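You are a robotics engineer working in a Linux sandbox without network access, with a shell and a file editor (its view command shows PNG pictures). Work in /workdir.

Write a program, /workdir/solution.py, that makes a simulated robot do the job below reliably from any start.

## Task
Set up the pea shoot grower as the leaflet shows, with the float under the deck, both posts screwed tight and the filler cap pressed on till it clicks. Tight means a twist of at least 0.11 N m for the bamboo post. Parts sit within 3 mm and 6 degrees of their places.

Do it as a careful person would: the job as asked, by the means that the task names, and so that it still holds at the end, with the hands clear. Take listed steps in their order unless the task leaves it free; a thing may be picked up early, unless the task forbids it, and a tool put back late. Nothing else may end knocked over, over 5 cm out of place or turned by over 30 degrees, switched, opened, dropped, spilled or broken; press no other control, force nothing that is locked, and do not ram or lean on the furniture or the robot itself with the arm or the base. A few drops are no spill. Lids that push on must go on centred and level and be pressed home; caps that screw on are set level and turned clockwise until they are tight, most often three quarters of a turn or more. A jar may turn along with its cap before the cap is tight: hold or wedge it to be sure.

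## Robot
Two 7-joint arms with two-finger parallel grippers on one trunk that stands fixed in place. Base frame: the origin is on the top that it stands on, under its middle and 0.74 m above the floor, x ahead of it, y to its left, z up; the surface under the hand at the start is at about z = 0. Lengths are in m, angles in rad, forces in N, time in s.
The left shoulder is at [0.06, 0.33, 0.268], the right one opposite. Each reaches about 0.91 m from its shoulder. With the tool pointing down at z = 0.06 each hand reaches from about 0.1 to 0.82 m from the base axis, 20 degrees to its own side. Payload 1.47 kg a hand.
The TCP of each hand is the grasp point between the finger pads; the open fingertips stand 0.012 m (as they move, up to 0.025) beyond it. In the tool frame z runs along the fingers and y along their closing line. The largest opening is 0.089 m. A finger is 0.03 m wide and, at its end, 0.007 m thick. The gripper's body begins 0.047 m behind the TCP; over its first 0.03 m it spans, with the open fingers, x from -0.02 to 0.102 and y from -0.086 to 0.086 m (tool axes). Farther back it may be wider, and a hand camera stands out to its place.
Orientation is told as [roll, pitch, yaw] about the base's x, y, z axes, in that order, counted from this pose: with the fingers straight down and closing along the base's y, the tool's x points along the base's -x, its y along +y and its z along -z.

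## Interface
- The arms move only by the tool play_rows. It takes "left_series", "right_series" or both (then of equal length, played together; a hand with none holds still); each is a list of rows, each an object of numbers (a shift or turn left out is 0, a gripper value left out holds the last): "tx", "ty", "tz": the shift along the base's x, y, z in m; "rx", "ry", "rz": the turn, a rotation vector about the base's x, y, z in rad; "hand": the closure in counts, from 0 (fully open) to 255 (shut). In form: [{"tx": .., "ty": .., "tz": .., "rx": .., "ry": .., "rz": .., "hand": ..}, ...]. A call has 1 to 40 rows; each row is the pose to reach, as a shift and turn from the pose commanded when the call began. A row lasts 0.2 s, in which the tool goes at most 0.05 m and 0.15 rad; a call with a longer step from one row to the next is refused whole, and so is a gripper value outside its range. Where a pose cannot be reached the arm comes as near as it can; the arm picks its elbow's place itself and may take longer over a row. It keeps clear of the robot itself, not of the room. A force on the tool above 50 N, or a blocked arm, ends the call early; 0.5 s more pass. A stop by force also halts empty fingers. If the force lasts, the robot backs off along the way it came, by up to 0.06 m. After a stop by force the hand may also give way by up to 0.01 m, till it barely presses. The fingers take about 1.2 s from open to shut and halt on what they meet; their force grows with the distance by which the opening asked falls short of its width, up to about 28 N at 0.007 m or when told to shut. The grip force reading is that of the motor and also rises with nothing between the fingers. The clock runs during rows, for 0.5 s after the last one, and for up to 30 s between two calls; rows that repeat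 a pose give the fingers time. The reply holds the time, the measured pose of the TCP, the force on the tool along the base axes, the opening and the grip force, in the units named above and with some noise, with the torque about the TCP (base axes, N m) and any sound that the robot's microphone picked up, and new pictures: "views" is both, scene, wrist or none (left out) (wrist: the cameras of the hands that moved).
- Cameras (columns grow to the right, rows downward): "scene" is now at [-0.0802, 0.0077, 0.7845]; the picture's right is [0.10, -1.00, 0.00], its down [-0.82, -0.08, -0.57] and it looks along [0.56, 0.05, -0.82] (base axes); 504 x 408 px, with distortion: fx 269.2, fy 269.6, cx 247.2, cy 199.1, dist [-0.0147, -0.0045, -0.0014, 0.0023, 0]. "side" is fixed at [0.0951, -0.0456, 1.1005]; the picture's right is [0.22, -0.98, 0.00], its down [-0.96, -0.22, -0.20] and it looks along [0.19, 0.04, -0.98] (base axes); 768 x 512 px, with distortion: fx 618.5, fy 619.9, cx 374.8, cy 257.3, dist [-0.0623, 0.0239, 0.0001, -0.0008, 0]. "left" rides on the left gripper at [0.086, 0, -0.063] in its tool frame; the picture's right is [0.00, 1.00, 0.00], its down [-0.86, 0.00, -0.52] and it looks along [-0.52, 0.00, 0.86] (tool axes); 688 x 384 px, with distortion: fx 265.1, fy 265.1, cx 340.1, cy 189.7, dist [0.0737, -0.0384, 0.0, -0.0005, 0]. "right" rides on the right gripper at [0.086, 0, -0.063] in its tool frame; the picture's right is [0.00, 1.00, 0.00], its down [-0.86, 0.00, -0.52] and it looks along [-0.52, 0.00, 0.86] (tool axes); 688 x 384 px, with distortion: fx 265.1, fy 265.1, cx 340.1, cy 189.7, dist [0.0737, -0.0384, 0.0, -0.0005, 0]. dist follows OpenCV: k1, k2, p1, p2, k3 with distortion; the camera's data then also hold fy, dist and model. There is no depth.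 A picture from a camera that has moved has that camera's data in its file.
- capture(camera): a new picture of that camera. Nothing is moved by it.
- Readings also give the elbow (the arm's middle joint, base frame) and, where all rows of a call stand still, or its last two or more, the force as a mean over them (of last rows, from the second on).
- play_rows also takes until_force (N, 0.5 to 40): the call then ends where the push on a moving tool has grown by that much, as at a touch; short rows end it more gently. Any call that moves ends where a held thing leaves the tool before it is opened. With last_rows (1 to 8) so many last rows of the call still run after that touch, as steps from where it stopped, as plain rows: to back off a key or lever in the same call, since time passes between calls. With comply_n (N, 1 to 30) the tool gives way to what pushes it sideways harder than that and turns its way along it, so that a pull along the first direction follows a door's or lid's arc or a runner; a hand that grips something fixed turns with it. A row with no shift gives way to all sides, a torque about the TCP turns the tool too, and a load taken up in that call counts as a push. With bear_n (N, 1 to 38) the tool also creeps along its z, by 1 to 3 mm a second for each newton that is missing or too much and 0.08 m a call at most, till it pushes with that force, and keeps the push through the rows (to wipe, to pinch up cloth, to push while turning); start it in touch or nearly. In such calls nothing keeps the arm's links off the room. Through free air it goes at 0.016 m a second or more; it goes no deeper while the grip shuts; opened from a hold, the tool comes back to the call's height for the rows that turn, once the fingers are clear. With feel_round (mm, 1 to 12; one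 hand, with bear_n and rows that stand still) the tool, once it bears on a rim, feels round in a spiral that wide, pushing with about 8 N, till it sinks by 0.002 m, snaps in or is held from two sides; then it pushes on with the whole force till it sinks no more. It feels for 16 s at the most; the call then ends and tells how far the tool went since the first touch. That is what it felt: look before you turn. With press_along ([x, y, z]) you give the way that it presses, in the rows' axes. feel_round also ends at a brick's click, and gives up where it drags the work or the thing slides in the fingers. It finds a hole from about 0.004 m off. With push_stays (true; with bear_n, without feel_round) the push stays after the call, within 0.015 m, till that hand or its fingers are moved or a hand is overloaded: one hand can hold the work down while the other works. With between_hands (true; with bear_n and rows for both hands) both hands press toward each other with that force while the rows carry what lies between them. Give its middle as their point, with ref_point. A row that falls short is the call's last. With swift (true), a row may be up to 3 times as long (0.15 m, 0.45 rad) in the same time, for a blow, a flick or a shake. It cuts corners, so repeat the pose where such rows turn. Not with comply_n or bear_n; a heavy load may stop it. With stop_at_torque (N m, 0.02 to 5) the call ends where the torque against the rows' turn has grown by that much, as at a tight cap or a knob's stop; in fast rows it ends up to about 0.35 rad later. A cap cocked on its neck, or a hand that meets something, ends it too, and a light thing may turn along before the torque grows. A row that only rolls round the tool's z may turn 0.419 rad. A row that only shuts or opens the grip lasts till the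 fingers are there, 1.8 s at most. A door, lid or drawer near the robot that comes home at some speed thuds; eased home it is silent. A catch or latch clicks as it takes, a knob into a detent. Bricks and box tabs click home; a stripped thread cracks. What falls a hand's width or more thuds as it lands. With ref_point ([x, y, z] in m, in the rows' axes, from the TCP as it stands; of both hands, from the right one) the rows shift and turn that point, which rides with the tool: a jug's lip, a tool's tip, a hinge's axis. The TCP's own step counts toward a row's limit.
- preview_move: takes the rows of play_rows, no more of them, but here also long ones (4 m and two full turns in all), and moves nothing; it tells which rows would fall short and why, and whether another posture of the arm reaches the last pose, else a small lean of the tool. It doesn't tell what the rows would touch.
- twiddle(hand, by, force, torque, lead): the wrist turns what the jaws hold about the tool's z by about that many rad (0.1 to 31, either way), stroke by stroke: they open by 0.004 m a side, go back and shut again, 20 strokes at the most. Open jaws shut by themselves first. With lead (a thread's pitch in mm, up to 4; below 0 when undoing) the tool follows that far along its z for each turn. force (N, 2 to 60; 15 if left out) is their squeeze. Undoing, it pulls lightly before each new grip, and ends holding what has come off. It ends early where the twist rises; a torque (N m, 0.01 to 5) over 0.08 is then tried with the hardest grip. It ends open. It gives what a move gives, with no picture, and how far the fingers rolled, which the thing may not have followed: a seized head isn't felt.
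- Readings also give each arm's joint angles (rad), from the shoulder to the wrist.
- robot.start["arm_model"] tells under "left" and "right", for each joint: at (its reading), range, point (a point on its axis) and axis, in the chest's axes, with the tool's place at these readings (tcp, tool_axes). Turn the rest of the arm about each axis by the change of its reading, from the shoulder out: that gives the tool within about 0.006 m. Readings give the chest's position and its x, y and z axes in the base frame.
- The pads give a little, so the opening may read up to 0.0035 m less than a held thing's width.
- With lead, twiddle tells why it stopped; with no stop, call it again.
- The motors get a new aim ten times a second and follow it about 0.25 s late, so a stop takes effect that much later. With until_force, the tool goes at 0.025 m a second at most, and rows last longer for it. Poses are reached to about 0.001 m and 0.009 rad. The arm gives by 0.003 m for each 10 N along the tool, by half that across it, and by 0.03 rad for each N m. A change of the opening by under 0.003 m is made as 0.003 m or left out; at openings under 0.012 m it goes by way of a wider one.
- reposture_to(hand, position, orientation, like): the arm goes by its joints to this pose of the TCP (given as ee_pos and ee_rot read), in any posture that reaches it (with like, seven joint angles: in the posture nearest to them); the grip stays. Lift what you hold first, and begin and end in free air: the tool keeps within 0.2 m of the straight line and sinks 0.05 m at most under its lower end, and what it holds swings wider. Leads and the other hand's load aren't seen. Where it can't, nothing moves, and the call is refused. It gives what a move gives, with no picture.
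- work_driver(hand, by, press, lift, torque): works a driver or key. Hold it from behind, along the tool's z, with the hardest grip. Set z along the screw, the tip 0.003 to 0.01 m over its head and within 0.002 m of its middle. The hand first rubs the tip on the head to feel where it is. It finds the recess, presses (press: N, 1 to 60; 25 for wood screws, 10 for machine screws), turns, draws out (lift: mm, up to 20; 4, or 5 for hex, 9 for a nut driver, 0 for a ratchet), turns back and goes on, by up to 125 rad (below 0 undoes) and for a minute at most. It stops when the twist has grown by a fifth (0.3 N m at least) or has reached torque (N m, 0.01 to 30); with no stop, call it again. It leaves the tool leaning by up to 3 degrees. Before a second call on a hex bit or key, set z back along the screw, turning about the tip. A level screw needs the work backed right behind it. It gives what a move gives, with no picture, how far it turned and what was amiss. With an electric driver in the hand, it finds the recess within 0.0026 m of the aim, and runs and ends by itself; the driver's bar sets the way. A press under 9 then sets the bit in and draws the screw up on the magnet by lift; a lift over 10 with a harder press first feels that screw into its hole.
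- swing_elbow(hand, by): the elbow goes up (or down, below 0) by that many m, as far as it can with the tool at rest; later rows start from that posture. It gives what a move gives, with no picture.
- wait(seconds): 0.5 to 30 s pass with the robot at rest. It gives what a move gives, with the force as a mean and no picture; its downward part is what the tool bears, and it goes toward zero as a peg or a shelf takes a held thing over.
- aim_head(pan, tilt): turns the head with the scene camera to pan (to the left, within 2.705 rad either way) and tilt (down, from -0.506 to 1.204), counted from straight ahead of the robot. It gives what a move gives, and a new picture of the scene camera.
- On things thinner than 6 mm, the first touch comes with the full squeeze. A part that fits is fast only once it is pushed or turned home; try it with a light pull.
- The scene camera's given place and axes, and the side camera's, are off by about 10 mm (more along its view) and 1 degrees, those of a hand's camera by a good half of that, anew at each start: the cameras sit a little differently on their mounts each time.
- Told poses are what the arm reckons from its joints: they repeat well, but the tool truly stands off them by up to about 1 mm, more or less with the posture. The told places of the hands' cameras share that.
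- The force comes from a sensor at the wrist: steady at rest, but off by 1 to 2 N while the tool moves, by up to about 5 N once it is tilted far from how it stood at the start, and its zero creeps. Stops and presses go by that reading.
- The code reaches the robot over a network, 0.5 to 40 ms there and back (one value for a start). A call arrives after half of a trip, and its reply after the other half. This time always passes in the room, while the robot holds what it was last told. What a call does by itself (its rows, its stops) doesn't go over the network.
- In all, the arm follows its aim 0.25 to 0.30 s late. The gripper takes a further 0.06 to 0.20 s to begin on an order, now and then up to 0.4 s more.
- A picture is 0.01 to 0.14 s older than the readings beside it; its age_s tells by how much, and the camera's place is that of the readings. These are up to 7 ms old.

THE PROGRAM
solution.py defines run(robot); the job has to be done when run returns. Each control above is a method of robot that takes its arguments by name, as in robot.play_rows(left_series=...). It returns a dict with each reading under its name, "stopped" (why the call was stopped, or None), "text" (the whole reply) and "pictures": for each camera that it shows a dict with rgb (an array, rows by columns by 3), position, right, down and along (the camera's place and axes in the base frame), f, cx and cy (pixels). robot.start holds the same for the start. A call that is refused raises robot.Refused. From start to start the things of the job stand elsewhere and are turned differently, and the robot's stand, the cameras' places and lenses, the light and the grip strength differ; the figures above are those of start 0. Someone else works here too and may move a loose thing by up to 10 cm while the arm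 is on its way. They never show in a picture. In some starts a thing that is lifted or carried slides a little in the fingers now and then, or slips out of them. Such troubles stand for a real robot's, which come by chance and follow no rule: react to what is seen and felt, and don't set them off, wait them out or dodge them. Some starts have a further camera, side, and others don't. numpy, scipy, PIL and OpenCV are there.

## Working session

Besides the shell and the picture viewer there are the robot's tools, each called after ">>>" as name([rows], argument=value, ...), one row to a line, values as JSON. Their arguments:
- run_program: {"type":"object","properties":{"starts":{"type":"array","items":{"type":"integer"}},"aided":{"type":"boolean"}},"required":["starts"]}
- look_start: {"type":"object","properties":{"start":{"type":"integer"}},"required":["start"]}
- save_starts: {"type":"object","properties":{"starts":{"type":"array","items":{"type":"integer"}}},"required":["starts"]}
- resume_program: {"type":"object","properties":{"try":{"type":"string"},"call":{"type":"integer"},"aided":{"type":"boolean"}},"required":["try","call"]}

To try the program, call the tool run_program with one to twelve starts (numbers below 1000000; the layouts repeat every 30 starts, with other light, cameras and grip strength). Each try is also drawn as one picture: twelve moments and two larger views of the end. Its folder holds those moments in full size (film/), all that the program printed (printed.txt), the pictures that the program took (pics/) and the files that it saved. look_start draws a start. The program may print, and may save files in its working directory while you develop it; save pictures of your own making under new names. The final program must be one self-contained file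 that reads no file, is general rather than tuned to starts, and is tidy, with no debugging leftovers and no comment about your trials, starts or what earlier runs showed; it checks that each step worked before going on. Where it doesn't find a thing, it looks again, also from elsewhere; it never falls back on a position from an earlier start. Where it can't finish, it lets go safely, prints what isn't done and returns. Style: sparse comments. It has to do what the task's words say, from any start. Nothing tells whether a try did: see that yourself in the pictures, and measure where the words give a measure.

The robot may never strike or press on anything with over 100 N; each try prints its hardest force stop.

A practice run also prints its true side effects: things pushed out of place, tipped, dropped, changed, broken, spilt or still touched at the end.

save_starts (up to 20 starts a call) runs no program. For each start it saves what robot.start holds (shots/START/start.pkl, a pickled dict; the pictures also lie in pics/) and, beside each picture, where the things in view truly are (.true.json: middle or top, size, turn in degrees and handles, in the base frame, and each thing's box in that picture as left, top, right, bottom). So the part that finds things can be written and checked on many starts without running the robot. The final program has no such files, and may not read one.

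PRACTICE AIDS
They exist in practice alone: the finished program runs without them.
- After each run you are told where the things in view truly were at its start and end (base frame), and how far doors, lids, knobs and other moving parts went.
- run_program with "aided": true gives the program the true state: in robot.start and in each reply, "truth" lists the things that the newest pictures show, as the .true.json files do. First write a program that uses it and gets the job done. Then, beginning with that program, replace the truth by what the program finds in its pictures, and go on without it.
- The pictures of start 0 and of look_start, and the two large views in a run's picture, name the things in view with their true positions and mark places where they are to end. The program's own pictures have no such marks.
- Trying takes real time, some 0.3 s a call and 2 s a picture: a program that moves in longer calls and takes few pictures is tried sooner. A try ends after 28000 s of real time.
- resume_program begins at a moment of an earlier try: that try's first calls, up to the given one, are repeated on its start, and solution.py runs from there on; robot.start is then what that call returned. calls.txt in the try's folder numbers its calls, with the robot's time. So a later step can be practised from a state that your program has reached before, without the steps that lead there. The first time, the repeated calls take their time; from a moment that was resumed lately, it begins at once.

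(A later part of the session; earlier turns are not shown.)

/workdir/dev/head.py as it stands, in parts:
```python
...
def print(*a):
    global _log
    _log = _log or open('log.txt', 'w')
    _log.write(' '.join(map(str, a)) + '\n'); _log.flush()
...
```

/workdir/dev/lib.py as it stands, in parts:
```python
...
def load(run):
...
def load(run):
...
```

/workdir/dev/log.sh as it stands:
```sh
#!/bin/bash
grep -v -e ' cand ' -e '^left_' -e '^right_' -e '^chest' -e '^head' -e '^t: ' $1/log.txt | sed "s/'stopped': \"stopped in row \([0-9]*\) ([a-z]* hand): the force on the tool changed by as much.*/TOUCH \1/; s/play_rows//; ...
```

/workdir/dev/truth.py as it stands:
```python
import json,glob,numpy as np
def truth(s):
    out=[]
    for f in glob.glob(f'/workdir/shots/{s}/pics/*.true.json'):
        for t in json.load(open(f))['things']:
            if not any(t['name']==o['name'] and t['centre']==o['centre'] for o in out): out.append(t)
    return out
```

```bash
cd /workdir; python3 dev/sum.py 016_start33 016_start34 016_start37 016_start38; cat runs/016_start38/printed.txt | tail -30
```

```text
##### 016_start33
 level -0.6 0.98 level -0.1 0.97
floa cl 0.83/0.64/0.3 ih [-0.2 0.2 0.] [-0.1 -0.6 0.] 0.80 lo [-0.3 -0.7 -1.2] CK [-0.0 -0.5] 0.85/0.41
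deck cl 0.93/0.78/0.1 ih [0.1 0.4 0.1] [0. -0.2 -0.1] 0.77 lo [-0.3 0.1 5.0] ih [-0.1 0.1 -0.] [-0.1 0.7 0.3] 0.77 lo [-0.6 -0.1 9.3] ih [-0. 0. -0.1] [0.2 -1.1 0.2] 0.79 lo [0.6 0.1 5.2] ih [0.3 -0. -0.3] [1.1 -3.9 1.] 0.78 !! it does not go onto its seat lo [-0.3 -0.4 0.0] cl 0.92/0.74/0.2 ih [0.2 0.4 0.1] [0. -0.2 -0.1] 0.77 lo [-0.1 -0.2 1.0] CK [-0.1 0.7] 0.93/0.38
fill cl 0.93/0.23/1.4 ih [-0.4 0. -0.2] [0. 0.3 0.] 0.86 lo [0.3 -0.1 -2.9] !! it did not click lo [-0.1 -0.5 -1.6] cl 0.94/0.22/1.2 ih [-0.4 -0. 0.1] [-0. 0.7 0.] 0.75 lo [0.2 -0.3 -2.6] !! it did not click lo [0.1 0.5 -2.2] cl 0.99/0.24/1.3 ih [-0.2 -0. 0.1] [0. 0.3 -0.] 0.80 lo [-0.2 -0.1 -2.8] !! it did not click lo [0.5 -0.2 -1.9] cl 0.99/0.25/0.7 ih [-0.1 -0.1 0.3] [0. 0.4 -0.] 0.79 lo [0.3 0.0 -3.6] HEARD snap@26 CK [-0.4 -0.7] 0.64/0.36
post cl 0.99/0.45/1.0 ih [-0.2 0.2 -0.4] [-0. 0.3 0.] 0.86 lo [0.2 0.2 1.7] CK [-0.7 -0.6] 0.94/0.23 TW 18.518 CK [-0.5 -0.5] 0.95/0.30
post cl 0.98/0.42/1.3 ih [-0.3 0.2 -0.5] [0.3 0.5 0.] 0.61 lo [-0.7 -0.1 0.5] CK [-2.6 -0.5] 0.71/0.40 TW 18.815 CK [-0.1 -0.2] 0.90/0.28
pot cl 0.82/0.37/0.7 ih [0.2 0.1 -0.1] [-0. -0.5 0.] 0.53 lo [0.6 -0.1 0.1] CK [0.1 -0.1] 0.87/0.35
pot cl 0.88/0.24/0.5 ih [-0. 0.2 -0.3] [-0. -0.5 0.] 0.75 lo [0.2 0.1 -0.4] CK [0.5 0.5] 1.00/0.35
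pot !! it was not found cl 0.80/0.42/0.7 ih [0.1 0. -0.4] [-0.1 -0.2 -0.] 0.42 lo [0.4 0.1 0.3] CK [1.7 -0.7] 0.87/0.32
seed cl 1.00/0.35/0.4 ih [-0.4 0.1 -0.2] [-0.1 -0.3 0.] 0.72 lo [-0.2 -0.1 -0.5] CK [-2.5 1.1] 0.71/0.29
seed cl 1.00/0.37/0.4 ih [-0.4 0.1 -0.1] [-0.1 -0.2 -0.] 0.64 lo [-0.9 0.5 -0.6] CK [-0.7 -1.8] 0.62/0.30
seed cl 1.00/0.44/0.5 ih [0.2 -0. 0.6] [-0. 0.1 -0.] 0.64 lo [0.3 0.2 0.8] CK [-1.2 0.8] 0.60/0.30
dome cl 1.00/0.33/0.5 ih [0. 0.1 -0.1] [-0. 0. 0.] 0.88 lo [0.1 0.1 0.7] CK [-0.6 1.0] 1.00/0.33
dome cl 1.00/0.42/0.3 ih [-0. 0.1 -0.2] [-0. -0. -0.] 0.96 lo [1.0 0.0 -0.2] CK [0.9 -0.2] 1.00/0.56
dome cl 0.89/0.19/0.1 ih [0.1 0. -0.1] [-0. 0. -0.] 0.76 lo [-0.4 0.4 -0.3] CK [-0.1 0.6] 1.00/0.59
rail cl 0.97/0.62/1.0 ih [0. 0.3 0.2] [0. 0.3 0.1] 0.50 lo [-0.3 -0.2 14.8] ih [-0.2 0. 0.2] [-0. -0. 0.] 0.49 lo [1.3 -0.8 18.4] ih [0.1 -0. 0.] [-0. 0.3 -0.] 0.52 lo [-0.2 -0.1 15.3] ih [-0.1 0. 0.1] [-0. -0. 0.] 0.48 lo [-0.7 -0.6 13.2] !! it does not go onto its seat lo [0.5 -0.8 -0.4] cl 0.98/0.62/0.8 ih [-0.3 0.3 0.1] [0. 0. -0.] 0.50 lo [0.5 -0.7 0.6] CK [0.2 -0.9] 0.39/0.34
##### 016_start34
 level -0.1 0.98 level 1.6 0.95
floa cl 0.79/0.66/0.3 ih [-0. 0.1 -0.] [-0.2 -0.3 0.] 0.84 lo [-0.5 0.7 -1.3] CK [0.4 0.5] 0.81/0.41
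deck cl 0.93/0.77/2.2 ih [0.2 0.8 0.5] [-0.4 -0. 0.2] 0.83 lo [-0.3 0.6 5.8] ih [-0. -0. 0.1] [0.8 1.3 0.1] 0.83 lo [-0.0 0.4 6.2] ih [-0. -0. -0.1] [1. 2. 0.] 0.83 ih [-0. 0.1 -0.2] [0.1 -0.1 -0.] 0.83 lo [-0.4 0.2 8.5] !! it does not go onto its seat lo [0.9 1.3 -0.4] cl 0.93/0.78/2.3 ih [0. 0.8 0.5] [-0.4 -0. 0.1] 0.83 lo [1.0 0.0 0.8] CK [0.9 -0.3] 0.83/0.54
fill cl 0.98/0.25/1.4 ih [-0.3 0.2 0.2] [-0. 0.4 0.] 0.92 lo [0.1 0.1 -3.8] HEARD snap@14 CK [0.2 -0.3] 0.77/0.11
post cl 0.98/0.42/0.8 ih [-0. 0.2 -0.2] [-0.3 0.1 0.] 0.85 lo [0.3 -0.5 1.2] CK [0.4 -0.8] 0.88/0.40 TW 18.378 CK [-0.7 -1.2] 0.95/0.34
post cl 0.99/0.42/1.4 ih [0.2 0.4 0.3] [0.1 0.1 0.] 0.86 lo [0.2 0.6 1.5] CK [0.0 -0.4] 0.98/0.30 TW 18.396 CK [0.6 -1.4] 0.95/0.37
pot cl 0.93/0.35/0.8 ih [0.3 0.1 -0.2] [0.1 -0.7 0.] 0.68 lo [-1.3 -0.0 -0.3] CK [-0.7 -0.3] 0.95/0.35
pot cl 0.98/0.20/0.2 ih [0.3 0.1 -0.3] [-0. -0.7 0.] 0.68 lo [-0.6 0.6 0.3] CK [-0.8 0.3] 1.00/0.36
pot cl 0.91/0.29/0.5 ih [0.3 0. -0.1] [0.1 -1. 0.] 0.51 lo [0.3 0.5 0.1] CK [-1.6 0.5] 0.86/0.25
seed cl 0.94/0.46/0.4 ih [0.1 0.1 0.7] [-0. 0.1 0.] 0.61 lo [0.9 -0.0 -0.2] CK [0.4 0.6] 0.86/0.44
seed cl 1.00/0.39/0.1 ih [-0.2 0.2 -0.1] [-0. -0.2 -0.] 0.54 lo [-0.2 0.1 -0.4] CK [-0.5 -0.1] 0.50/0.22
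seed cl 0.95/0.45/0.2 ih [-0.2 -0. -0.1] [-0.1 0. -0.] 0.50 lo [-0.1 0.4 -0.1] CK [-0.9 -0.2] 0.79/0.49
dome cl 1.00/0.39/0.4 ih [0.1 -0.2 0.] [0. 0. -0.] 0.58 lo [0.5 -0.4 12.7] ih [-0. -0.1 -0.] [0. -0. 0.] 0.59 lo [0.3 0.4 12.2] ih [-0. -0.1 -0.] [0. -0. -0.] 0.61 lo [0.3 0.5 12.1] ih [0. -0. 0.] [0. -0. -0.] 0.59 lo [0.5 -0.6 12.3] !! it does not go onto its seat lo [0.0 -0.1 0.5] cl 1.00/0.35/0.6 ih [-0.1 -0.2 -0.1] [0. -0. -0.] 0.62 lo [-1.1 0.1 -0.1] CK [-0.8 0.1] 1.00/0.63
dome cl 1.00/0.48/0.3 ih [0.4 0.1 0.4] [-0. 0. 0.] 0.61 lo [-0.4 1.1 -1.2] CK [-0.2 1.1] 1.00/0.67
dome cl 1.00/0.40/0.5 ih [0. 0.1 0.1] [-0. -0.1 0.] 0.61 lo [0.1 0.0 -0.3] CK [0.9 0.8] 1.00/0.53
rail cl 0.99/0.66/2.8 ih [0.5 0.6 3.6] [-0.1 2. -0.3] 0.74 ih [-0. 0. -0.3] [-0. 0.2 -0.] 0.66 lo [0.2 -0.5 -0.3] CK [-0.2 0.5] 0.97/0.42
##### 016_start37
 level -0.3 0.95 level -0.7 0.97
floa cl 0.89/0.62/0.8 ih [-0.1 -0.1 0.1] [0. -0.7 0.] 0.67 lo [0.6 -0.5 -0.6] CK [1.1 -0.1] 0.75/0.41
deck cl 0.98/0.79/0.8 ih [0.3 0.1 5.6] [-0.8 -5.4 0.5] 0.29 !! it is not in the fingers as it should be lo [0.0 0.3 0.6] cl 0.98/0.78/0.6 ih [0.1 -0.1 -0.3] [-0. -0. 0.] 0.87 lo [0.8 -0.4 0.6] CK [0.8 0.3] 0.87/0.26
fill cl 0.97/0.36/0.5 ih [-1.4 -0. -2.3] [-0. -1.1 0.] 1.00 lo [-0.3 0.1 -2.0] HEARD snap@26 CK [0.1 -0.3] 0.67/0.44
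post cl 0.97/0.52/1.0 ih [0.5 -0.1 0.8] [-0. 0. 0.] 0.86 lo [0.3 0.8 1.3] CK [-0.8 0.3] 0.97/0.19 TW 18.518 CK [-0.5 0.2] 0.88/0.26
post cl 0.99/0.50/0.1 ih [0. 0. -0.1] [-0.2 0.4 -0.] 0.72 lo [-0.2 0.8 0.6] CK [0.4 -0.2] 0.87/0.26 TW 18.483 CK [0.6 0.2] 0.73/0.17
pot cl 0.88/0.28/0.7 ih [0.5 0.2 -0.] [-0. -0.8 0.] 0.51 lo [0.3 0.7 -0.3] CK [0.9 0.4] 0.95/0.29
pot cl 0.86/0.18/0.5 ih [0. 0.2 -0.2] [-0.1 -0.6 -0.] 0.56 lo [0.8 1.3 -0.5] CK [0.5 1.2] 0.90/0.40
pot cl 0.84/0.28/0.3 ih [0.4 0.1 0.4] [-0.2 -0.6 0.] 0.37 !! it is not in the fingers as it should be lo [0.5 0.2 0.4] cl 0.84/0.30/0.2 ih [0.4 0.1 -0.4] [-0.1 0.1 0.] 0.51 lo [-0.3 0.3 0.2] CK [0.6 -0.2] 0.96/0.35
seed cl 1.00/0.36/0.6 ih [0.1 0.1 0.8] [-0.1 0.2 0.] 0.71 lo [0.1 0.2 -0.4] CK [-0.2 -0.2] 0.64/0.32
seed cl 1.00/0.29/0.5 ih [-0.1 0.1 0.7] [-0.1 -0.1 -0.] 0.73 lo [0.2 0.4 0.1] CK [-0.4 -1.7] 0.65/0.29
seed cl 1.00/0.50/0.3 ih [-0. 0.1 0.7] [-0. 0.2 -0.] 0.66 lo [-0.4 0.4 0.3] CK [0.1 1.5] 0.95/0.48
dome cl 0.97/0.41/0.8 ih [0.1 0.1 0.1] [-0. 0.1 -0.] 0.76 lo [-0.1 0.3 0.7] CK [-0.3 0.3] 0.96/0.59
dome cl 1.00/0.58/0.6 ih [-0.1 0.1 -0.2] [-0. 0. 0.] 0.68 lo [0.4 0.5 -0.1] CK [0.2 0.6] 1.00/0.57
dome cl 1.00/0.35/0.3 ih [-0.4 0.1 -0.5] [-0. -0.1 -0.] 0.56 lo [0.4 -0.2 -0.0] CK [0.6 0.0] 1.00/0.65
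rail cl 0.95/0.71/0.7 ih [-0.2 -0.1 -0.1] [-0. 0. -0.3] 0.65 lo [0.8 -0.2 -0.6] CK [0.2 -0.1] 0.79/0.34
##### 016_start38
 level 0.4 0.94 level 0.6 0.92
floa cl 0.77/0.41/0.1 ih [-0.3 0.1 -0.2] [-0.1 -0.8 0.] 0.57 lo [-0.1 -0.3 -0.4] CK [-0.0 -0.2] 0.91/0.39
deck cl 0.94/0.75/0.4 ih [0.2 0.7 0.2] [0.1 -0.2 0.1] 0.80 lo [-0.5 -0.1 0.7] CK [0.1 -0.3] 0.88/0.58
fill cl 0.79/0.17/1.1 ih [0.1 0.1 0.2] [-0. 0.2 0.] 0.95 lo [0.4 -0.1 -2.6] HEARD snap@26 CK [0.2 -0.3] 0.71/0.63
post cl 1.00/0.47/0.2 ih [-0.1 0.2 -0.2] [-0.1 0.1 0.] 0.86 lo [0.2 0.0 0.9] CK [-0.2 -0.5] 0.87/0.55 TW 18.675 CK [-0.0 -0.5] 0.97/0.47
post cl 0.97/0.28/0.7 ih [-0.2 0.1 -0.5] [-0.2 0.3 -0.] 0.85 lo [0.9 -0.0 0.6] CK [0.4 -0.6] 0.97/0.56 TW 18.71 CK [0.7 -0.7] 0.94/0.45
pot cl 0.74/0.26/0.4 ih [0.4 0.1 -0.2] [-0. -0.7 0.] 0.45 lo [0.1 0.3 -0.9] CK [0.3 -0.5] 0.93/0.33
pot cl 0.88/0.31/0.5 ih [0.4 0.1 0.1] [-0.1 -0.4 0.] 0.58 lo [0.4 -0.9 -0.9] CK [0.2 -1.5] 0.91/0.29
pot !! it was not found cl 0.85/0.26/0.7 ih [0.4 -0. 0.5] [0.1 1.6 -0.] 0.52 lo [-0.2 -0.7 -1.1] CK [-0.9 -0.7] 0.78/0.27
seed cl 0.95/0.48/0.5 HEARD thud !! stopped in row 7 (right hand): the held thing lef cl 0.88/0.50/0.5 ih [-0.5 0. -0.3] [-0. -0.4 -0.] 0.66 lo [-0.7 0.5 -0.4] CK [0.0 0.5] 0.83/0.39
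seed cl 0.97/0.47/0.8 ih [-0.4 0. -0.1] [-0. -0.1 0.] 0.62 lo [0.6 0.8 -0.2] CK [0.2 0.2] 0.74/0.37
seed !! it was not found !! it was not found !! it was not found !! it was not found
t418 pot: it was not found
t470 seedling: stopped in row 7 (right hand): the held thing left the 
t534 seedling: it was not found
t545 seedling: it was not found
t558 seedling: it was not found
t570 seedling: it was not found
Stopped: gave up on the seedling. Not done: 5
real 728 cpu 22
```

View /workdir/runs/016_start38/film.png

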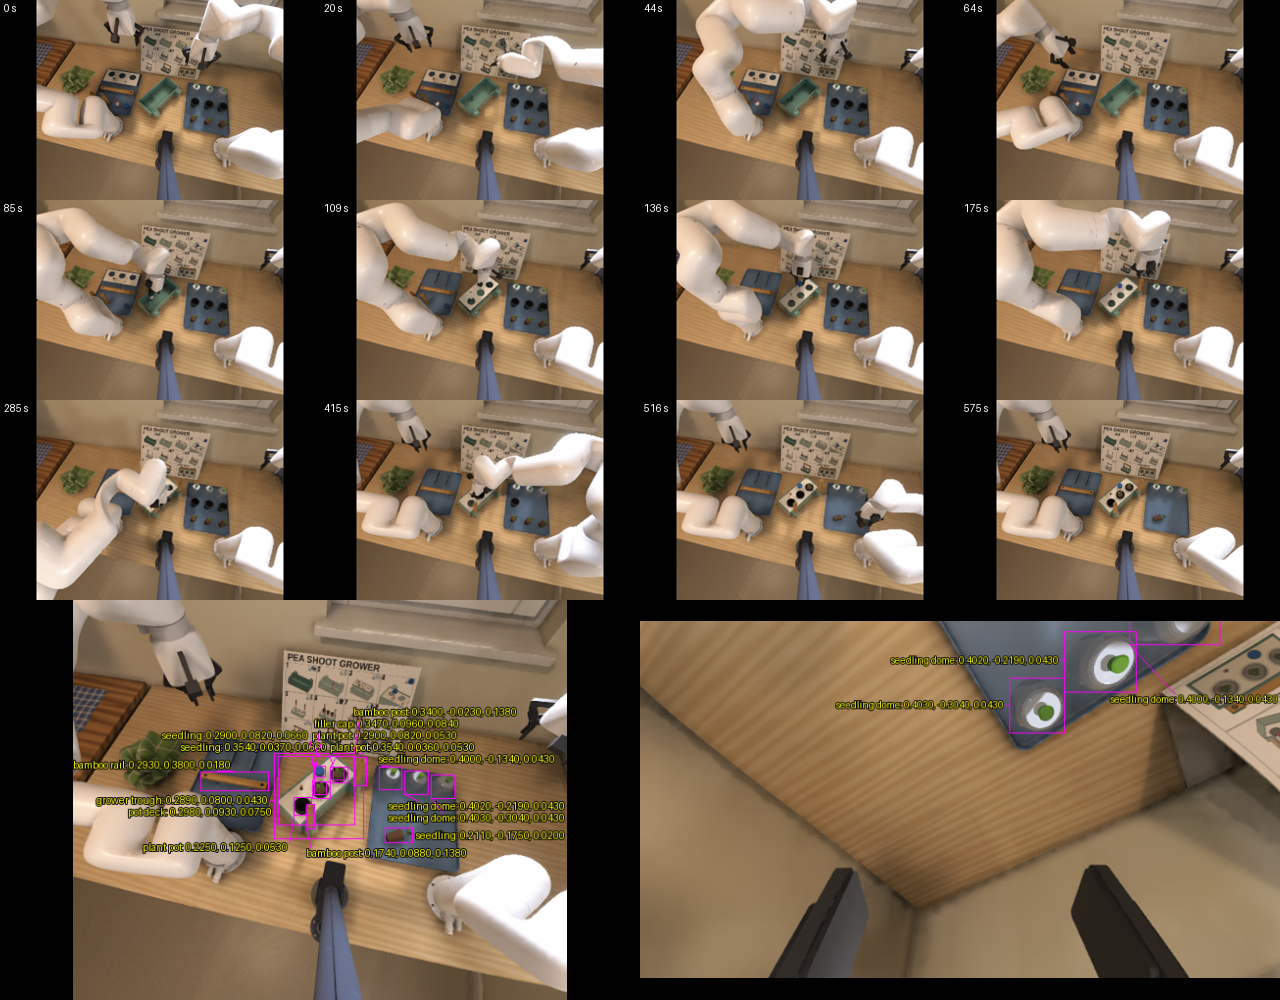

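```bash
cd /workdir; bash dev/log.sh runs/016_start38 | awk '/== seedling/{c++} c==1' | head -30 | cut -c1-330; echo; bash dev/log.sh runs/015_start32 | grep -B6 -A1 'left the tool' | cut -c1-330 | head -50
```

```text
== seedling
STATE 131
  plan 1.35 right [193.7 -132.9 66.8 | yaw -120.0 tilt 8.47,14.66] [356.1 41.7 109.6 | yaw -124.4 tilt 9.57,13.96]
#133 t463  {R: 17} -> [0.1928, -0.1344, 0.1276] [-0.007, -0.306, -2.096] F [0.26, -0.16, -0.14] M [0.1, -0.03, -0.01] w 0.0543 0.1  
  view 54 right bias [ 0.9  0.7 -0.1  1.9 -1.2 -0.4]
  close look [191.3 -136.4 3.9 | yaw 0.0 tilt 0.00,0.00] share 0.95 colour 0.48 moved 0.5
#134 t463  {R: 1} -> [0.1932, -0.133, 0.1156] [0.005, -0.305, -2.091] F [-0.2, -0.4, 0.3] M [0.06, -0.04, 0.0] w 0.0543 0.0  
#135 t467  {R: 13, 'until_force': 4} -> [0.1929, -0.1327, 0.0661] [-0.002, -0.3, -2.098] F [-0.2, -0.6, 0.4] M [0.09, -0.04, 0.0] w 0.0543 0.0  
#136 t469  {R: 2} -> [0.1929, -0.1327, 0.0661] [-0.002, -0.3, -2.098] F [-0.1, -0.49, 0.54] M [0.06, -0.03, 0.0] w 0.0348 6.4  
#137 t470  {R: 24} -> [0.1932, -0.1331, 0.2547] [0.0, -0.3, -2.098] F [-0.4, -0.4, -0.1] M [0.05, -0.07, 0.01] w 0.0332 0.0  {'stopped': 'stopped in row 7 (right hand): the held thing left the tool; the commanded pose is now the measured one', 'heard': 'thud', 'stopped in row 7 (right hand)': 'the held thing left the tool; the c
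seedling: stopped in row 7 (right hand): the held thing left the tool; the commanded pose is now the measured one
#138 t472  {R: 4} -> [0.1934, -0.1333, 0.3049] [0.0, -0.3, -2.098] F [-0.7, -0.4, 0.2] M [0.05, -0.1, 0.01] w 0.0332 0.0  
#140 t474  {R: 9} -> [0.2706, 0.0539, 0.204] [0.0, 0.497, -2.164] F [0.08, -0.07, 0.39] M [0.06, -0.01, 0.01] w 0.0888 0.0  
  view 55 right bias [ 0.4  1.   0.2  1.7 -1.6 -0.3]
  track trough [298.6 92.8 -0.3 | yaw 146.2 tilt 0.00,0.00] share 0.97 moved 1.9
  track deck [0.6 -0.2 -0.0 | yaw -0.5 tilt 0.00,0.00] share 0.80 moved 0.9
#141 t478  {R: 15} -> [0.3999, -0.3312, 0.2794] [0.002, 0.0, -2.901] F [0.12, -0.96, 0.28] M [0.03, 0.0, 0.0] w 0.0888 0.0  
  view 56 right bias [ 0.5  0.6  0.4  1.4 -1.7  1.7]
#142 t481  {R: 14} -> [0.329, -0.3602, 0.2795] [0.002, 0.394, -1.567] F [-0.11, -0.49, 0.55] M [0.01, 0.02, 0.0] w 0.0888 0.1  
  view 57 right bias [ 0.4  0.7  0.4  0.8 -0.7 -0. ]
  loose 
    seedling [194.1 -306.1 4.0 | yaw 0.0 tilt 0.00,0.00] 
    seedling [192.7 -221.6 3.8 | yaw 0.0 tilt 0.00,0.00] 
    dome [403.2 -303.1 3.2 | yaw 0.0 tilt 0.00,0.00] 
    dome [401.8 -218.5 3.5 | yaw 0.0 tilt 0.00,0.00] 
    dome [401.2 -134.8 4.0 | yaw 0.0 tilt 0.00,0.00]
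  plan 1.36 right [196.0 -218.3 66.5 | yaw -135.0 tilt 11.97,11.97] [357.1 42.6 109.2 | yaw -124.3 tilt 9.53,14.00]
#144 t485  {R: 11} -> [0.1956, -0.2194, 0.1267] [-0.005, -0.3, -2.358] F [-0.31, -0.1, 0.13] M [0.07, -0.02, -0.01] w 0.0537 0.1  
  view 58 right bias [ 0.9  0.9  0.4  0.9 -1.3 -0.1]
  close look [192.5 -221.1 3.5 | yaw 0.0 tilt 0.00,0.00] share 0.88 colour 0.50 moved 0.5

#142 t491  {R: 22} -> [0.2581, -0.3668, 0.1288] [0.0, -0.3, -2.616] F [0.39, 0.91, -1.43] M [-0.13, 0.07, 0.03] w 0.0541 0.1  
  view 57 right bias [-0.7  0.3  0.   1.8  1.  -1.1]
  close look [253.2 -369.4 4.4 | yaw 0.0 tilt 0.00,0.00] share 1.00 colour 0.45 moved 0.9
#143 t492  {R: 1} -> [0.2574, -0.3676, 0.1164] [0.0, -0.302, -2.616] F [-0.1, 1.0, -0.8] M [-0.14, 0.03, 0.05] w 0.0541 0.1  
#144 t494  {R: 12, 'until_force': 4} -> [0.2582, -0.3672, 0.0715] [0.0, -0.3, -2.616] F [0.0, 1.0, -0.5] M [-0.13, 0.03, 0.04] w 0.0541 0.1  
#145 t496  {R: 2} -> [0.2582, -0.3672, 0.0716] [0.0, -0.3, -2.616] F [0.07, 1.04, -0.39] M [-0.15, 0.06, 0.04] w 0.0348 3.4  
#146 t497  {R: 31} -> [0.2576, -0.3672, 0.1357] [0.002, -0.299, -2.616] F [0.2, 0.5, -1.2] M [-0.08, 0.09, 0.01] w 0.0332 0.1  {'stopped': 'stopped in row 3 (right hand): the held thing left the tool; the commanded pose is now the measured one', 'stopped in row 3 (right hand)': 'the held thing left the tool; the commanded pose i
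seedling: stopped in row 3 (right hand): the held thing left the tool; the commanded pose is now the measured one
t497 seedling: stopped in row 3 (right hand): the held thing left the tool; the commanded pose is now the measured one
#147 t498  {R: 3} -> [0.2582, -0.367, 0.097] [0.0, -0.302, -2.616] F [0.2, 0.8, -0.9] M [-0.11, 0.09, 0.02] w 0.0332 0.0  
--
#156 t521  {R: 13} -> [0.2539, -0.3675, 0.128] [0.0, -0.297, -2.618] F [-0.06, 0.87, -0.94] M [-0.07, 0.0, 0.02] w 0.0536 0.1  
  view 62 right bias [-0.1 -0.2  0.2  1.6 -0.  -0. ]
  close look [250.0 -371.0 4.2 | yaw 0.0 tilt 0.00,0.00] share 1.00 colour 0.43 moved 1.4
#157 t522  {R: 1} -> [0.254, -0.3686, 0.1156] [0.0, -0.297, -2.618] F [-0.1, 0.8, -0.6] M [-0.11, 0.03, 0.02] w 0.0536 0.0  
#158 t525  {R: 11, 'until_force': 4} -> [0.2544, -0.3686, 0.072] [0.0, -0.299, -2.618] F [0.0, 0.8, -0.5] M [-0.1, 0.02, 0.01] w 0.0536 0.1  
#159 t526  {R: 2} -> [0.2546, -0.3685, 0.0723] [0.0, -0.297, -2.618] F [-0.08, 0.82, -0.07] M [-0.1, 0.02, 0.01] w 0.0343 4.1  
#160 t528  {R: 31} -> [0.2544, -0.3681, 0.2705] [0.0, -0.293, -2.616] F [0.3, 0.8, -0.9] M [-0.14, 0.09, 0.01] w 0.0328 0.1  {'stopped': 'stopped in row 8 (right hand): the held thing left the tool; the commanded pose is now the measured one', 'heard': 'thud', 'stopped in row 8 (right hand)': 'the held thing left the tool; the c
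seedling: stopped in row 8 (right hand): the held thing left the tool; the commanded pose is now the measured one
t528 seedling: stopped in row 8 (right hand): the held thing left the tool; the commanded pose is now the measured one
#161 t530  {R: 8} -> [0.2544, -0.3686, 0.0974] [0.0, -0.299, -2.618] F [0.0, 0.8, -0.7] M [-0.12, 0.04, 0.04] w 0.0328 0.1  
```

```bash
cd /workdir; python3 - <<'E'
import pickle
S=pickle.load(open('runs/016_start33/shots.pkl','rb'))
r=S[30][3]
print(r.keys())
for t in r['truth']: print(t)
E
bash dev/log.sh runs/016_start33 | awk '/== deck/{c++} /== filler/{c=0} c==1' | cut -c1-260
```

```text
dict_keys(['stopped', 'text', 't', 'left_ee_pos', 'left_ee_rot', 'left_contact_force', 'left_mean force', 'left_torque', 'left_width', 'left_gripper_force', 'left_joint angles', 'left_elbow', 'right_ee_pos', 'right_ee_rot', 'right_contact_force', 'right_mean force', 'right_torque', 'right_width', 'right_gripper_force', 'right_joint angles', 'right_elbow', "left joints allow a turn about the tool's z of", 'chest position', 'chest axes', 'head pan, tilt', 'truth'])
{'name': 'grower trough', 'centre': [0.331, 0.015, 0.043], 'size': [0.256, 0.146, 0.086], 'yaw': -10.0, 'tilt': 0, 'foot_top_z': [0.0, 0.086]}
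{'name': 'water float', 'centre': [0.361, -0.039, 0.049], 'size': [0.024, 0.024, 0.082], 'yaw': -59.0, 'tilt': 0, 'foot_top_z': [0.008, 0.09]}
{'name': 'pot deck', 'centre': [0.328, 0.001, 0.11], 'size': [0.242, 0.102, 0.022], 'yaw': -10.0, 'tilt': 0, 'foot_top_z': [0.099, 0.122]}
{'name': 'plant pot', 'centre': [0.352, -0.216, 0.032], 'size': [0.054, 0.054, 0.056], 'yaw': -98.0, 'tilt': 0, 'foot_top_z': [0.004, 0.06]}
{'name': 'seedling', 'centre': [0.248, -0.202, 0.041], 'size': [0.036, 0.036, 0.075], 'yaw': -98.0, 'tilt': 0, 'foot_top_z': [0.004, 0.079]}
{'name': 'seedling dome', 'centre': [0.456, -0.229, 0.043], 'size': [0.061, 0.061, 0.078], 'yaw': -98.0, 'tilt': 0, 'foot_top_z': [0.004, 0.082]}
{'name': 'plant pot', 'centre': [0.341, -0.3, 0.032], 'size': [0.054, 0.054, 0.056], 'yaw': -98.0, 'tilt': 0, 'foot_top_z': [0.004, 0.06]}
{'name': 'seedling', 'centre': [0.237, -0.286, 0.041], 'size': [0.036, 0.036, 0.075], 'yaw': -98.0, 'tilt': 0, 'foot_top_z': [0.004, 0.079]}
{'name': 'seedling dome', 'centre': [0.445, -0.314, 0.043], 'size': [0.061, 0.061, 0.078], 'yaw': -98.0, 'tilt': 0, 'foot_top_z': [0.004, 0.082]}
{'name': 'plant pot', 'centre': [0.33, -0.384, 0.032], 'size': [0.054, 0.054, 0.056], 'yaw': -98.0, 'tilt': 0, 'foot_top_z': [0.004, 0.06]}
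{'name': 'seedling', 'centre': [0.225, -0.37, 0.041], 'size': [0.036, 0.036, 0.075], 'yaw': -98.0, 'tilt': 0, 'foot_top_z': [0.004, 0.079]}
{'name': 'seedling dome', 'centre': [0.434, -0.398, 0.043], 'size': [0.061, 0.061, 0.078], 'yaw': -98.0, 'tilt': 0, 'foot_top_z': [0.004, 0.082]}
{'name': 'bamboo rail', 'centre': [0.33, 0.316, 0.018], 'size': [0.232, 0.024, 0.012], 'yaw': -93.0, 'tilt': 0, 'foot_top_z': [0.012, 0.024]}
{'name': 'filler cap', 'centre': [0.229, 0.226, 0.012], 'size': [0.031, 0.031, 0.015], 'yaw': -93.0, 'tilt': 0, 'foot_top_z': [0.004, 0.019]}
{'name': 'bamboo post', 'centre': [0.24, 0.416, 0.07], 'size': [0.022, 0.022, 0.132], 'yaw': -93.0, 'tilt': 0, 'foot_top_z': [0.004, 0.136]}
{'name': 'bamboo post', 'centre': [0.237, 0.351, 0.07], 'size': [0.022, 0.022, 0.132], 'yaw': -93.0, 'tilt': 0, 'foot_top_z': [0.004, 0.136]}
== deck
STATE 36
  plan 1.09 left [407.2 353.4 57.8 | yaw 34.8 tilt 7.03,4.88] [282.8 -19.3 99.2 | yaw 118.3 tilt -4.06,7.54]
#38 t101  {L: 11} -> [0.4081, 0.3532, 0.094] [0.002, 0.156, 0.606] F [-0.01, 0.6, -0.12] M [-0.02, -0.02, 0.01] w 0.0401 0.0  
  view 25 left bias [-0.7  0.6 -0.3  0.9  0.4  0.1]
  close look [433.2 311.4 21.4 | yaw -93.4 tilt -0.36,-0.14] share 0.93 colour 0.78 moved 0.1
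#39 t102  {L: 1} -> [0.4073, 0.3515, 0.0811] [-0.003, 0.146, 0.606] F [0.0, 0.3, 0.1] M [-0.05, 0.0, 0.01] w 0.0401 0.0  
#40 t104  {L: 7, 'until_force': 4} -> [0.4074, 0.3528, 0.0577] [-0.003, 0.146, 0.606] F [0.0, 0.2, 0.3] M [-0.03, 0.0, 0.01] w 0.0401 0.0  
#41 t106  {L: 2} -> [0.4074, 0.3528, 0.0577] [-0.003, 0.145, 0.606] F [-0.07, 0.1, 0.3] M [-0.05, -0.02, 0.02] w 0.0235 28.2  
#42 t111  {L: 22} -> [0.283, -0.0199, 0.1354] [-0.007, 0.149, 2.065] F [0.07, 0.17, -0.94] M [-0.07, 0.05, 0.0] w 0.0235 27.7  
  view 26 left bias [-0.7  1.  -0.1  1.  -0.8 -0.2]
  in hand [0.1 0.4 0.1] [ 0.  -0.2 -0.1] share 0.77
  track trough [327.0 2.1 0.1 | yaw -10.0 tilt 0.00,0.00] share 0.99 moved 0.4
#43 t112  {L: 1} -> [0.2831, -0.0202, 0.1354] [0.008, 0.157, 2.066] F [-0.1, 0.3, -0.7] M [-0.05, 0.05, 0.0] w 0.0235 27.7  
#44 t117  {L: 26, 'until_force': 3.5} -> [0.2832, -0.0197, 0.1054] [0.002, 0.159, 2.066] F [-0.3, -0.8, -1.1] M [-0.14, 0.06, 0.05] w 0.0235 28.1  {TOUCH 23
  lowered to [-0.3 0.1 5.0 | yaw 0.3 tilt -0.05,0.21]
#45 t118  {L: 4} -> [0.2839, -0.0194, 0.1374] [0.002, 0.161, 2.058] F [0.0, 0.3, -0.8] M [-0.06, 0.05, -0.01] w 0.0235 27.6  
#46 t119  {L: 3} -> [0.2829, -0.0204, 0.1356] [0.0, 0.152, 2.067] F [-0.06, 0.48, -0.8] M [-0.09, 0.04, -0.01] w 0.0235 27.7  
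  view 27 left bias [-0.8  0.7  0.2  1.2 -0.5 -0.9]
  in hand [-0.1  0.1 -0. ] [-0.1  0.7  0.3] share 0.77
  track trough [326.7 2.1 0.1 | yaw -10.0 tilt 0.00,0.00] share 1.00 moved 0.4
#47 t120  {L: 1} -> [0.2828, -0.0189, 0.1353] [-0.004, 0.143, 2.065] F [-0.1, 0.5, -0.9] M [-0.1, 0.04, 0.0] w 0.0235 27.3  
#48 t125  {L: 26, 'until_force': 3.5} -> [0.2826, -0.0198, 0.1092] [-0.005, 0.143, 2.067] F [0.0, 0.6, 0.9] M [-0.08, 0.21, -0.02] w 0.0235 27.6  {TOUCH 21
  lowered to [-0.6 -0.1 9.3 | yaw 0.1 tilt -0.18,-0.15]
#49 t126  {L: 3} -> [0.2825, -0.02, 0.1356] [-0.003, 0.143, 2.065] F [0.1, 0.5, -0.9] M [-0.09, 0.05, 0.0] w 0.0235 28.1  
#50 t127  {L: 3} -> [0.2825, -0.0198, 0.1353] [-0.003, 0.143, 2.065] F [0.0, 0.36, -0.88] M [-0.08, 0.05, -0.01] w 0.0235 27.9  
  view 28 left bias [-0.9  1.   0.1  0.  -0.7  0.4]
  in hand [-0.   0.  -0.1] [ 0.2 -1.1  0.2] share 0.79
  track trough [326.6 2.2 0.0 | yaw -10.0 tilt 0.00,0.00] share 1.00 moved 0.1
#51 t128  {L: 1} -> [0.2844, -0.0195, 0.1356] [0.009, 0.162, 2.067] F [0.0, 0.4, -0.8] M [-0.07, 0.05, 0.0] w 0.0235 28.1  
#52 t133  {L: 27, 'until_force': 3.5} -> [0.2835, -0.0195, 0.1048] [-0.005, 0.164, 2.065] F [0.3, 0.2, -0.4] M [-0.07, 0.01, -0.01] w 0.0235 27.6  {TOUCH 24
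  lowered to [0.6 0.1 5.2 | yaw -0.1 tilt -0.47,-0.20]
#53 t135  {L: 4} -> [0.2831, -0.0186, 0.1372] [-0.003, 0.166, 2.065] F [0.1, 0.5, -1.0] M [-0.09, 0.06, -0.02] w 0.0235 27.8  
#54 t136  {L: 3} -> [0.2832, -0.02, 0.1354] [0.011, 0.159, 2.066] F [0.1, 0.35, -1.0] M [-0.08, 0.06, 0.0] w 0.0235 28.2  
  view 29 left bias [-0.8  0.6 -0.1  0.8 -0.9  0.9]
  in hand [ 0.3 -0.  -0.3] [ 1.1 -3.9  1. ] share 0.78
  track trough [326.7 2.1 -0.0 | yaw -10.0 tilt 0.00,0.00] share 0.96 moved 0.1
#55 t137  {L: 3} -> [0.2829, -0.0184, 0.1361] [0.026, 0.229, 2.086] F [0.25, 0.4, -0.76] M [-0.06, 0.08, -0.02] w 0.0235 28.2  
  view 30 left bias [-0.6  0.8 -0.2  1.7  0.4  0.5]
deck: it does not go onto its seat
#56 t142  {L: 19} -> [0.4093, 0.3527, 0.0815] [0.026, 0.22, 0.634] F [-0.3, 0.4, -1.0] M [-0.03, -0.03, 0.02] w 0.0235 28.0  
#57 t142  {L: 1} -> [0.41, 0.353, 0.081] [0.024, 0.232, 0.625] F [0.0, 0.4, -0.9] M [-0.02, 0.01, 0.01] w 0.0235 28.4  
#58 t147  {L: 21, 'until_force': 3.5} -> [0.4089, 0.353, 0.0571] [0.024, 0.225, 0.634] F [0.4, 0.5, 0.5] M [0.01, 0.03, 0.0] w 0.0235 27.7  {TOUCH 20
  lowered to [-0.3 -0.4 0.0 | yaw 0.2 tilt 0.05,0.08]
#59 t148  {L: 2} -> [0.4089, 0.353, 0.0571] [0.024, 0.225, 0.634] F [0.01, 0.31, 0.42] M [-0.04, -0.01, 0.01] w 0.0299 0.0  
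#60 t150  {L: 6} -> [0.4089, 0.3528, 0.1082] [0.023, 0.225, 0.634] F [-0.19, 0.31, 0.42] M [-0.05, -0.01, 0.01] w 0.0299 0.1  
  view 31 left bias [-0.9  1.1 -0.1  1.5  0.2 -1.3]
#62 t153  {L: 11} -> [0.3355, 0.0453, 0.1737] [0.005, 0.499, 1.398] F [0.32, -0.29, 0.19] M [-0.04, 0.03, -0.02] w 0.0884 0.0  
  view 32 left bias [-0.6  0.6 -0.1  0.6  0.8 -0.7]
  track trough [327.6 1.5 0.0 | yaw -10.0 tilt 0.00,0.00] share 0.91 moved 1.1
#63 t156  {L: 16} -> [0.4002, 0.3297, 0.2805] [-0.003, 0.003, 2.901] F [-0.13, 0.67, 0.56] M [-0.07, -0.01, 0.0] w 0.0884 0.0  
  view 33 left bias [-0.5  1.1 -0.4  1.8 -1.1 -0.2]
#64 t160  {L: 14} -> [0.3314, 0.3587, 0.2793] [-0.002, 0.4, 1.572] F [0.12, 0.32, 0.18] M [-0.03, 0.04, -0.03] w 0.0884 0.0  
  view 34 left bias [-0.9  1.  -0.1  0.8  0.3  1.3]
  loose 
    deck [433.0 311.8 22.4 | yaw -93.5 tilt 0.00,0.00] 
    rail [328.7 317.7 12.3 | yaw 86.7 tilt 0.00,0.00] 
    filler cap [228.8 228.1 3.7 | yaw 0.0 tilt 0.00,0.00] 
    post [235.0 352.9 3.9 | yaw 0.0 tilt 0.00,0.00] 
    post [238.8 417.8 4.0 | yaw 0.0 tilt 0.00,0.00]
  plan 1.09 left [407.0 353.9 57.5 | yaw 34.6 tilt 7.04,4.87] [282.9 -19.6 99.1 | yaw 118.2 tilt -4.05,7.54]
#66 t166  {L: 11} -> [0.408, 0.3528, 0.0935] [0.003, 0.15, 0.604] F [0.23, 0.4, 0.0] M [-0.06, -0.04, 0.01] w 0.0401 0.1  
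  view 35 left bias [-0.9  1.  -0.3  1.2 -0.2 -0.1]
  close look [433.0 312.1 21.4 | yaw -93.5 tilt -0.41,-0.06] share 0.92 colour 0.74 moved 0.2
#67 t167  {L: 1} -> [0.4072, 0.3529, 0.0813] [-0.002, 0.143, 0.602] F [-0.2, 0.4, 0.5] M [-0.05, -0.04, 0.0] w 0.0401 0.0  
#68 t169  {L: 7, 'until_force': 4} -> [0.4083, 0.3533, 0.056] [-0.002, 0.143, 0.604] F [-0.1, 0.3, 0.4] M [-0.04, -0.03, 0.01] w 0.0401 0.1  
#69 t170  {L: 2} -> [0.4083, 0.3533, 0.056] [-0.002, 0.143, 0.604] F [-0.06, 0.09, 0.5] M [-0.05, -0.02, 0.01] w 0.0235 27.9  
#70 t175  {L: 22} -> [0.2845, -0.0206, 0.1357] [-0.007, 0.15, 2.059] F [0.13, 0.07, -0.65] M [-0.05, 0.04, -0.01] w 0.0235 27.6  
  view 36 left bias [-0.6  1.  -0.4  1.3 -0.4  0.4]
  in hand [0.2 0.4 0.1] [ 0.  -0.2 -0.1] share 0.77
  track trough [327.3 1.8 0.1 | yaw -10.0 tilt 0.00,0.00] share 0.95 moved 0.4
#71 t176  {L: 1} -> [0.2834, -0.0201, 0.136] [0.002, 0.147, 2.061] F [-0.3, 0.5, -0.4] M [-0.07, 0.0, -0.01] w 0.0235 28.1  
#72 t182  {L: 27, 'until_force': 3.5} -> [0.2829, -0.0196, 0.0998] [0.0, 0.155, 2.061] F [0.4, 0.2, 1.3] M [-0.02, -0.02, 0.06] w 0.0235 28.0  {TOUCH 27
  lowered to [-0.1 -0.2 1.0 | yaw 0.1 tilt -0.21,0.03]
#73 t183  {L: 2} -> [0.2828, -0.0187, 0.0995] [0.0, 0.155, 2.061] F [0.06, 0.1, 0.46] M [-0.02, -0.01, 0.0] w 0.0299 0.0  
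#74 t185  {L: 6} -> [0.2826, -0.0185, 0.1505] [0.0, 0.155, 2.061] F [-0.09, 0.35, 0.43] M [-0.02, -0.01, -0.01] w 0.0299 0.1  
  view 37 left bias [-0.5  0.7 -0.2 -0.1 -0.1 -0.2]
#76 t188  {L: 9} -> [0.3363, 0.0452, 0.1735] [0.006, 0.497, 1.396] F [0.26, 0.28, 0.19] M [0.01, 0.01, -0.02] w 0.0887 0.0  
  view 38 left bias [-0.7  1.1 -0.  -0.9 -0.8  0.9]
  track trough [327.4 1.9 0.2 | yaw -9.9 tilt 0.00,0.00] share 0.91 moved 0.2
  track deck [-0.4 0.7 1.0 | yaw -0.1 tilt -0.21,0.03] share 0.96 moved 1.0
  track trough [327.4 1.9 0.2 | yaw -9.9 tilt 0.00,0.00] share 0.92 moved 0.0
  CHECK free [-0.3 0.7 1.0 | yaw -0.1 tilt 0.14,-0.29] share 0.96
  CHECK flat [-0.1 0.7 0.0 | yaw -0.0 tilt 0.00,0.00] share 0.93 colour 0.38
```

```bash
cd /workdir; for r in 015_start0 015_start31 015_start32 016_start33 016_start34 016_start37 016_start38 016_start49; do echo "$r: $(bash dev/log.sh runs/$r | awk '/== seedling/{c=1} /== dome/{c=0} c==1' | grep -o 'w 0.03[0-9]* [0-9.]*' | cut -c7- | tr '\n' '|')"; done; sed -n '130,140p' runs/016_start38/calls.txt | cut -c1-200; tail -3 runs/016_start38/calls.txt | cut -c1-200
```

```text
015_start0: 44 3.4|44 4.0|44 3.5|33 13.1|47 4.5|47 4.4|47 4.9|47 5.0|47 4.1|47 4.4|47 3.8|47 3.5|47 4.1|
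015_start31: 47 4.1|47 4.5|47 3.7|47 3.7|44 2.5|44 2.5|44 2.6|44 2.6|47 4.0|47 4.1|47 3.4|47 3.6|
015_start32: 43 3.1|43 3.0|43 3.5|43 3.3|48 3.5|48 3.7|48 3.3|48 3.4|48 3.4|32 0.1|32 0.0|32 0.1|32 0.0|43 4.1|28 0.1|28 0.1|28 0.0|28 0.0|
016_start33: 47 2.1|47 3.1|47 2.4|47 1.9|47 2.9|47 2.9|47 3.2|47 2.7|47 2.3|47 1.7|47 2.4|47 2.0|
016_start34: 44 3.9|44 3.3|44 3.3|44 3.4|44 2.8|44 2.8|44 3.0|44 3.4|44 2.4|44 2.8|44 2.5|44 2.7|
016_start37: 47 2.2|47 2.7|47 2.5|47 2.6|53 3.2|53 3.5|53 3.5|53 3.4|53 2.8|53 2.9|53 3.2|53 2.9|
016_start38: 48 6.4|32 0.0|32 0.0|48 3.7|48 3.6|48 3.7|48 3.5|51 3.2|51 2.7|51 3.4|51 3.1|
016_start49: 48 3.6|48 2.8|48 2.8|48 3.2|48 2.9|48 3.2|48 3.3|48 2.8|48 3.0|48 2.6|48 2.8|48 2.9|
130 456.6 s play_rows
131 458.4 s play_rows
132 458.6 s preview_move
133 462.6 s play_rows
134 463.4 s play_rows
135 466.6 s play_rows
136 468.6 s play_rows
137 470.5 s play_rows
138 471.9 s play_rows
139 471.9 s preview_move
140 474.2 s play_rows
178 570.4 s play_rows
179 572.4 s play_rows
180 574.7 s play_rows
```

```bash
cd /workdir; cat > solution.py <<'E'
def run(robot):
    r = robot.wait(seconds=1)
    print(r['right_width'], r['right_gripper_force'], r['right_ee_pos'])
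E
python3 - <<'E'
import json
for t in json.load(open('/workdir/shots/8/'+[f for f in __import__('os').listdir('/workdir/shots/8') if f.endswith('.json')][0])) if False else []: pass
E
ls shots/8 shots/8/pics; python3 -c "
import sys; sys.path.insert(0,'dev')
from truth import truth
for t in truth(8): print(t)
" | cut -c1-260
```

```text
shots/8:
pics
start.pkl

shots/8/pics:
000_left.json
000_left.png
000_left.true.json
000_right.json
000_right.png
000_right.true.json
000_scene.json
000_scene.png
000_scene.true.json
000_side.json
000_side.png
000_side.true.json
{'name': 'grower trough', 'centre': [0.289, 0.079, 0.043], 'size': [0.256, 0.146, 0.086], 'yaw': 147.0, 'tilt': 0, 'foot_top_z': [0.0, 0.086], 'box': [270, 181, 435, 350]}
{'name': 'water float', 'centre': [0.199, 0.344, 0.045], 'size': [0.024, 0.024, 0.082], 'yaw': -89.0, 'tilt': 0, 'foot_top_z': [0.004, 0.086], 'box': [181, 290, 203, 311]}
{'name': 'pot deck', 'centre': [0.398, 0.381, 0.031], 'size': [0.242, 0.102, 0.022], 'yaw': -90.0, 'tilt': 0, 'foot_top_z': [0.02, 0.042], 'box': [125, 157, 270, 226]}
{'name': 'plant pot', 'centre': [0.295, -0.135, 0.032], 'size': [0.054, 0.054, 0.056], 'yaw': -89.0, 'tilt': 0, 'foot_top_z': [0.004, 0.06], 'box': [469, 261, 503, 296]}
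{'name': 'seedling', 'centre': [0.19, -0.137, 0.041], 'size': [0.036, 0.036, 0.075], 'yaw': -89.0, 'tilt': 0, 'foot_top_z': [0.004, 0.079], 'box': [470, 329, 494, 353]}
{'name': 'seedling dome', 'centre': [0.4, -0.134, 0.043], 'size': [0.061, 0.061, 0.078], 'yaw': -89.0, 'tilt': 0, 'foot_top_z': [0.004, 0.082], 'box': [468, 203, 507, 245]}
{'name': 'plant pot', 'centre': [0.297, -0.22, 0.032], 'size': [0.054, 0.054, 0.056], 'yaw': -89.0, 'tilt': 0, 'foot_top_z': [0.004, 0.06], 'box': [520, 267, 554, 301]}
{'name': 'seedling', 'centre': [0.192, -0.222, 0.041], 'size': [0.036, 0.036, 0.075], 'yaw': -89.0, 'tilt': 0, 'foot_top_z': [0.004, 0.079], 'box': [520, 335, 548, 359]}
{'name': 'seedling dome', 'centre': [0.402, -0.219, 0.043], 'size': [0.061, 0.061, 0.078], 'yaw': -89.0, 'tilt': 0, 'foot_top_z': [0.004, 0.082], 'box': [515, 208, 557, 251]}
{'name': 'plant pot', 'centre': [0.298, -0.305, 0.032], 'size': [0.054, 0.054, 0.056], 'yaw': -89.0, 'tilt': 0, 'foot_top_z': [0.004, 0.06], 'box': [570, 273, 606, 306]}
{'name': 'seedling', 'centre': [0.193, -0.307, 0.041], 'size': [0.036, 0.036, 0.075], 'yaw': -89.0, 'tilt': 0, 'foot_top_z': [0.004, 0.079], 'box': [570, 341, 602, 365]}
{'name': 'seedling dome', 'centre': [0.403, -0.304, 0.043], 'size': [0.061, 0.061, 0.078], 'yaw': -89.0, 'tilt': 0, 'foot_top_z': [0.004, 0.082], 'box': [563, 214, 606, 256]}
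{'name': 'bamboo rail', 'centre': [0.294, 0.38, 0.018], 'size': [0.232, 0.024, 0.012], 'yaw': -89.0, 'tilt': 0, 'foot_top_z': [0.012, 0.024], 'box': [119, 231, 253, 262]}
{'name': 'filler cap', 'centre': [0.199, 0.284, 0.012], 'size': [0.031, 0.031, 0.015], 'yaw': -89.0, 'tilt': 0, 'foot_top_z': [0.004, 0.019], 'box': [220, 297, 240, 317]}
{'name': 'bamboo post', 'centre': [0.198, 0.474, 0.07], 'size': [0.022, 0.022, 0.132], 'yaw': -89.0, 'tilt': 0, 'foot_top_z': [0.004, 0.136], 'box': [88, 267, 129, 300]}
{'name': 'bamboo post', 'centre': [0.198, 0.409, 0.07], 'size': [0.022, 0.022, 0.132], 'yaw': -89.0, 'tilt': 0, 'foot_top_z': [0.004, 0.136], 'box': [128, 273, 165, 306]}
```

>>> resume_program(try="016_start38", call=136)

```text
start 38: the program ran to its end; ended at 470 s after 1 calls; force stops 0; side effects: grow plug broken; picture: runs/017_start38/film.png
truly, at the start (base frame, m): grower trough middle [0.289, 0.079, 0.043], turned 147.0 degrees; water float middle [0.199, 0.344, 0.045], turned -89.0 degrees; pot deck middle [0.398, 0.381, 0.031], turned -90.0 degrees; plant pot middle [0.295, -0.135, 0.032], turned -89.0 degrees; seedling middle [0.19, -0.137, 0.041], turned -89.0 degrees; seedling dome middle [0.4, -0.134, 0.043], turned -89.0 degrees; plant pot middle [0.297, -0.22, 0.032], turned -89.0 degrees; seedling middle [0.192, -0.222, 0.041], turned -89.0 degrees; seedling dome middle [0.402, -0.219, 0.043], turned -89.0 degrees; plant pot middle [0.298, -0.305, 0.032], turned -89.0 degrees; seedling middle [0.193, -0.307, 0.041], turned -89.0 degrees; seedling dome middle [0.403, -0.304, 0.043], turned -89.0 degrees; bamboo rail middle [0.294, 0.38, 0.018], turned -89.0 degrees; filler cap middle [0.199, 0.284, 0.012], turned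 -89.0 degrees; bamboo post middle [0.198, 0.474, 0.07], turned -89.0 degrees; bamboo post middle [0.198, 0.409, 0.07], turned -89.0 degrees
truly, at the end (base frame, m): grower trough middle [0.289, 0.08, 0.043], turned 146.0 degrees; water float middle [0.284, 0.14, 0.049], turned -93.0 degrees; pot deck middle [0.298, 0.092, 0.075], turned 146.0 degrees; plant pot middle [0.226, 0.124, 0.053], turned 11.0 degrees; seedling middle [0.19, -0.137, 0.041], turned -89.0 degrees; seedling dome middle [0.4, -0.134, 0.043], turned -89.0 degrees; plant pot middle [0.355, 0.037, 0.053], turned -78.0 degrees; seedling middle [0.192, -0.222, 0.041], turned -89.0 degrees; seedling dome middle [0.402, -0.219, 0.043], turned -89.0 degrees; plant pot middle [0.29, 0.082, 0.053], turned -33.0 degrees; seedling middle [0.193, -0.307, 0.041], turned -89.0 degrees; seedling dome middle [0.403, -0.304, 0.043], turned -89.0 degrees; bamboo rail middle [0.293, 0.38, 0.018], turned -89.0 degrees; filler cap middle [0.348, 0.096, 0.084], turned -127.0 degrees; bamboo post middle [0.174, 0.088, 0.138], turned 151.0 degrees; bamboo post middle [0.34, -0.023, 0.138], turned -166.0 degrees
0.0424 0.0 [0.193, -0.1325, 0.0662]
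```

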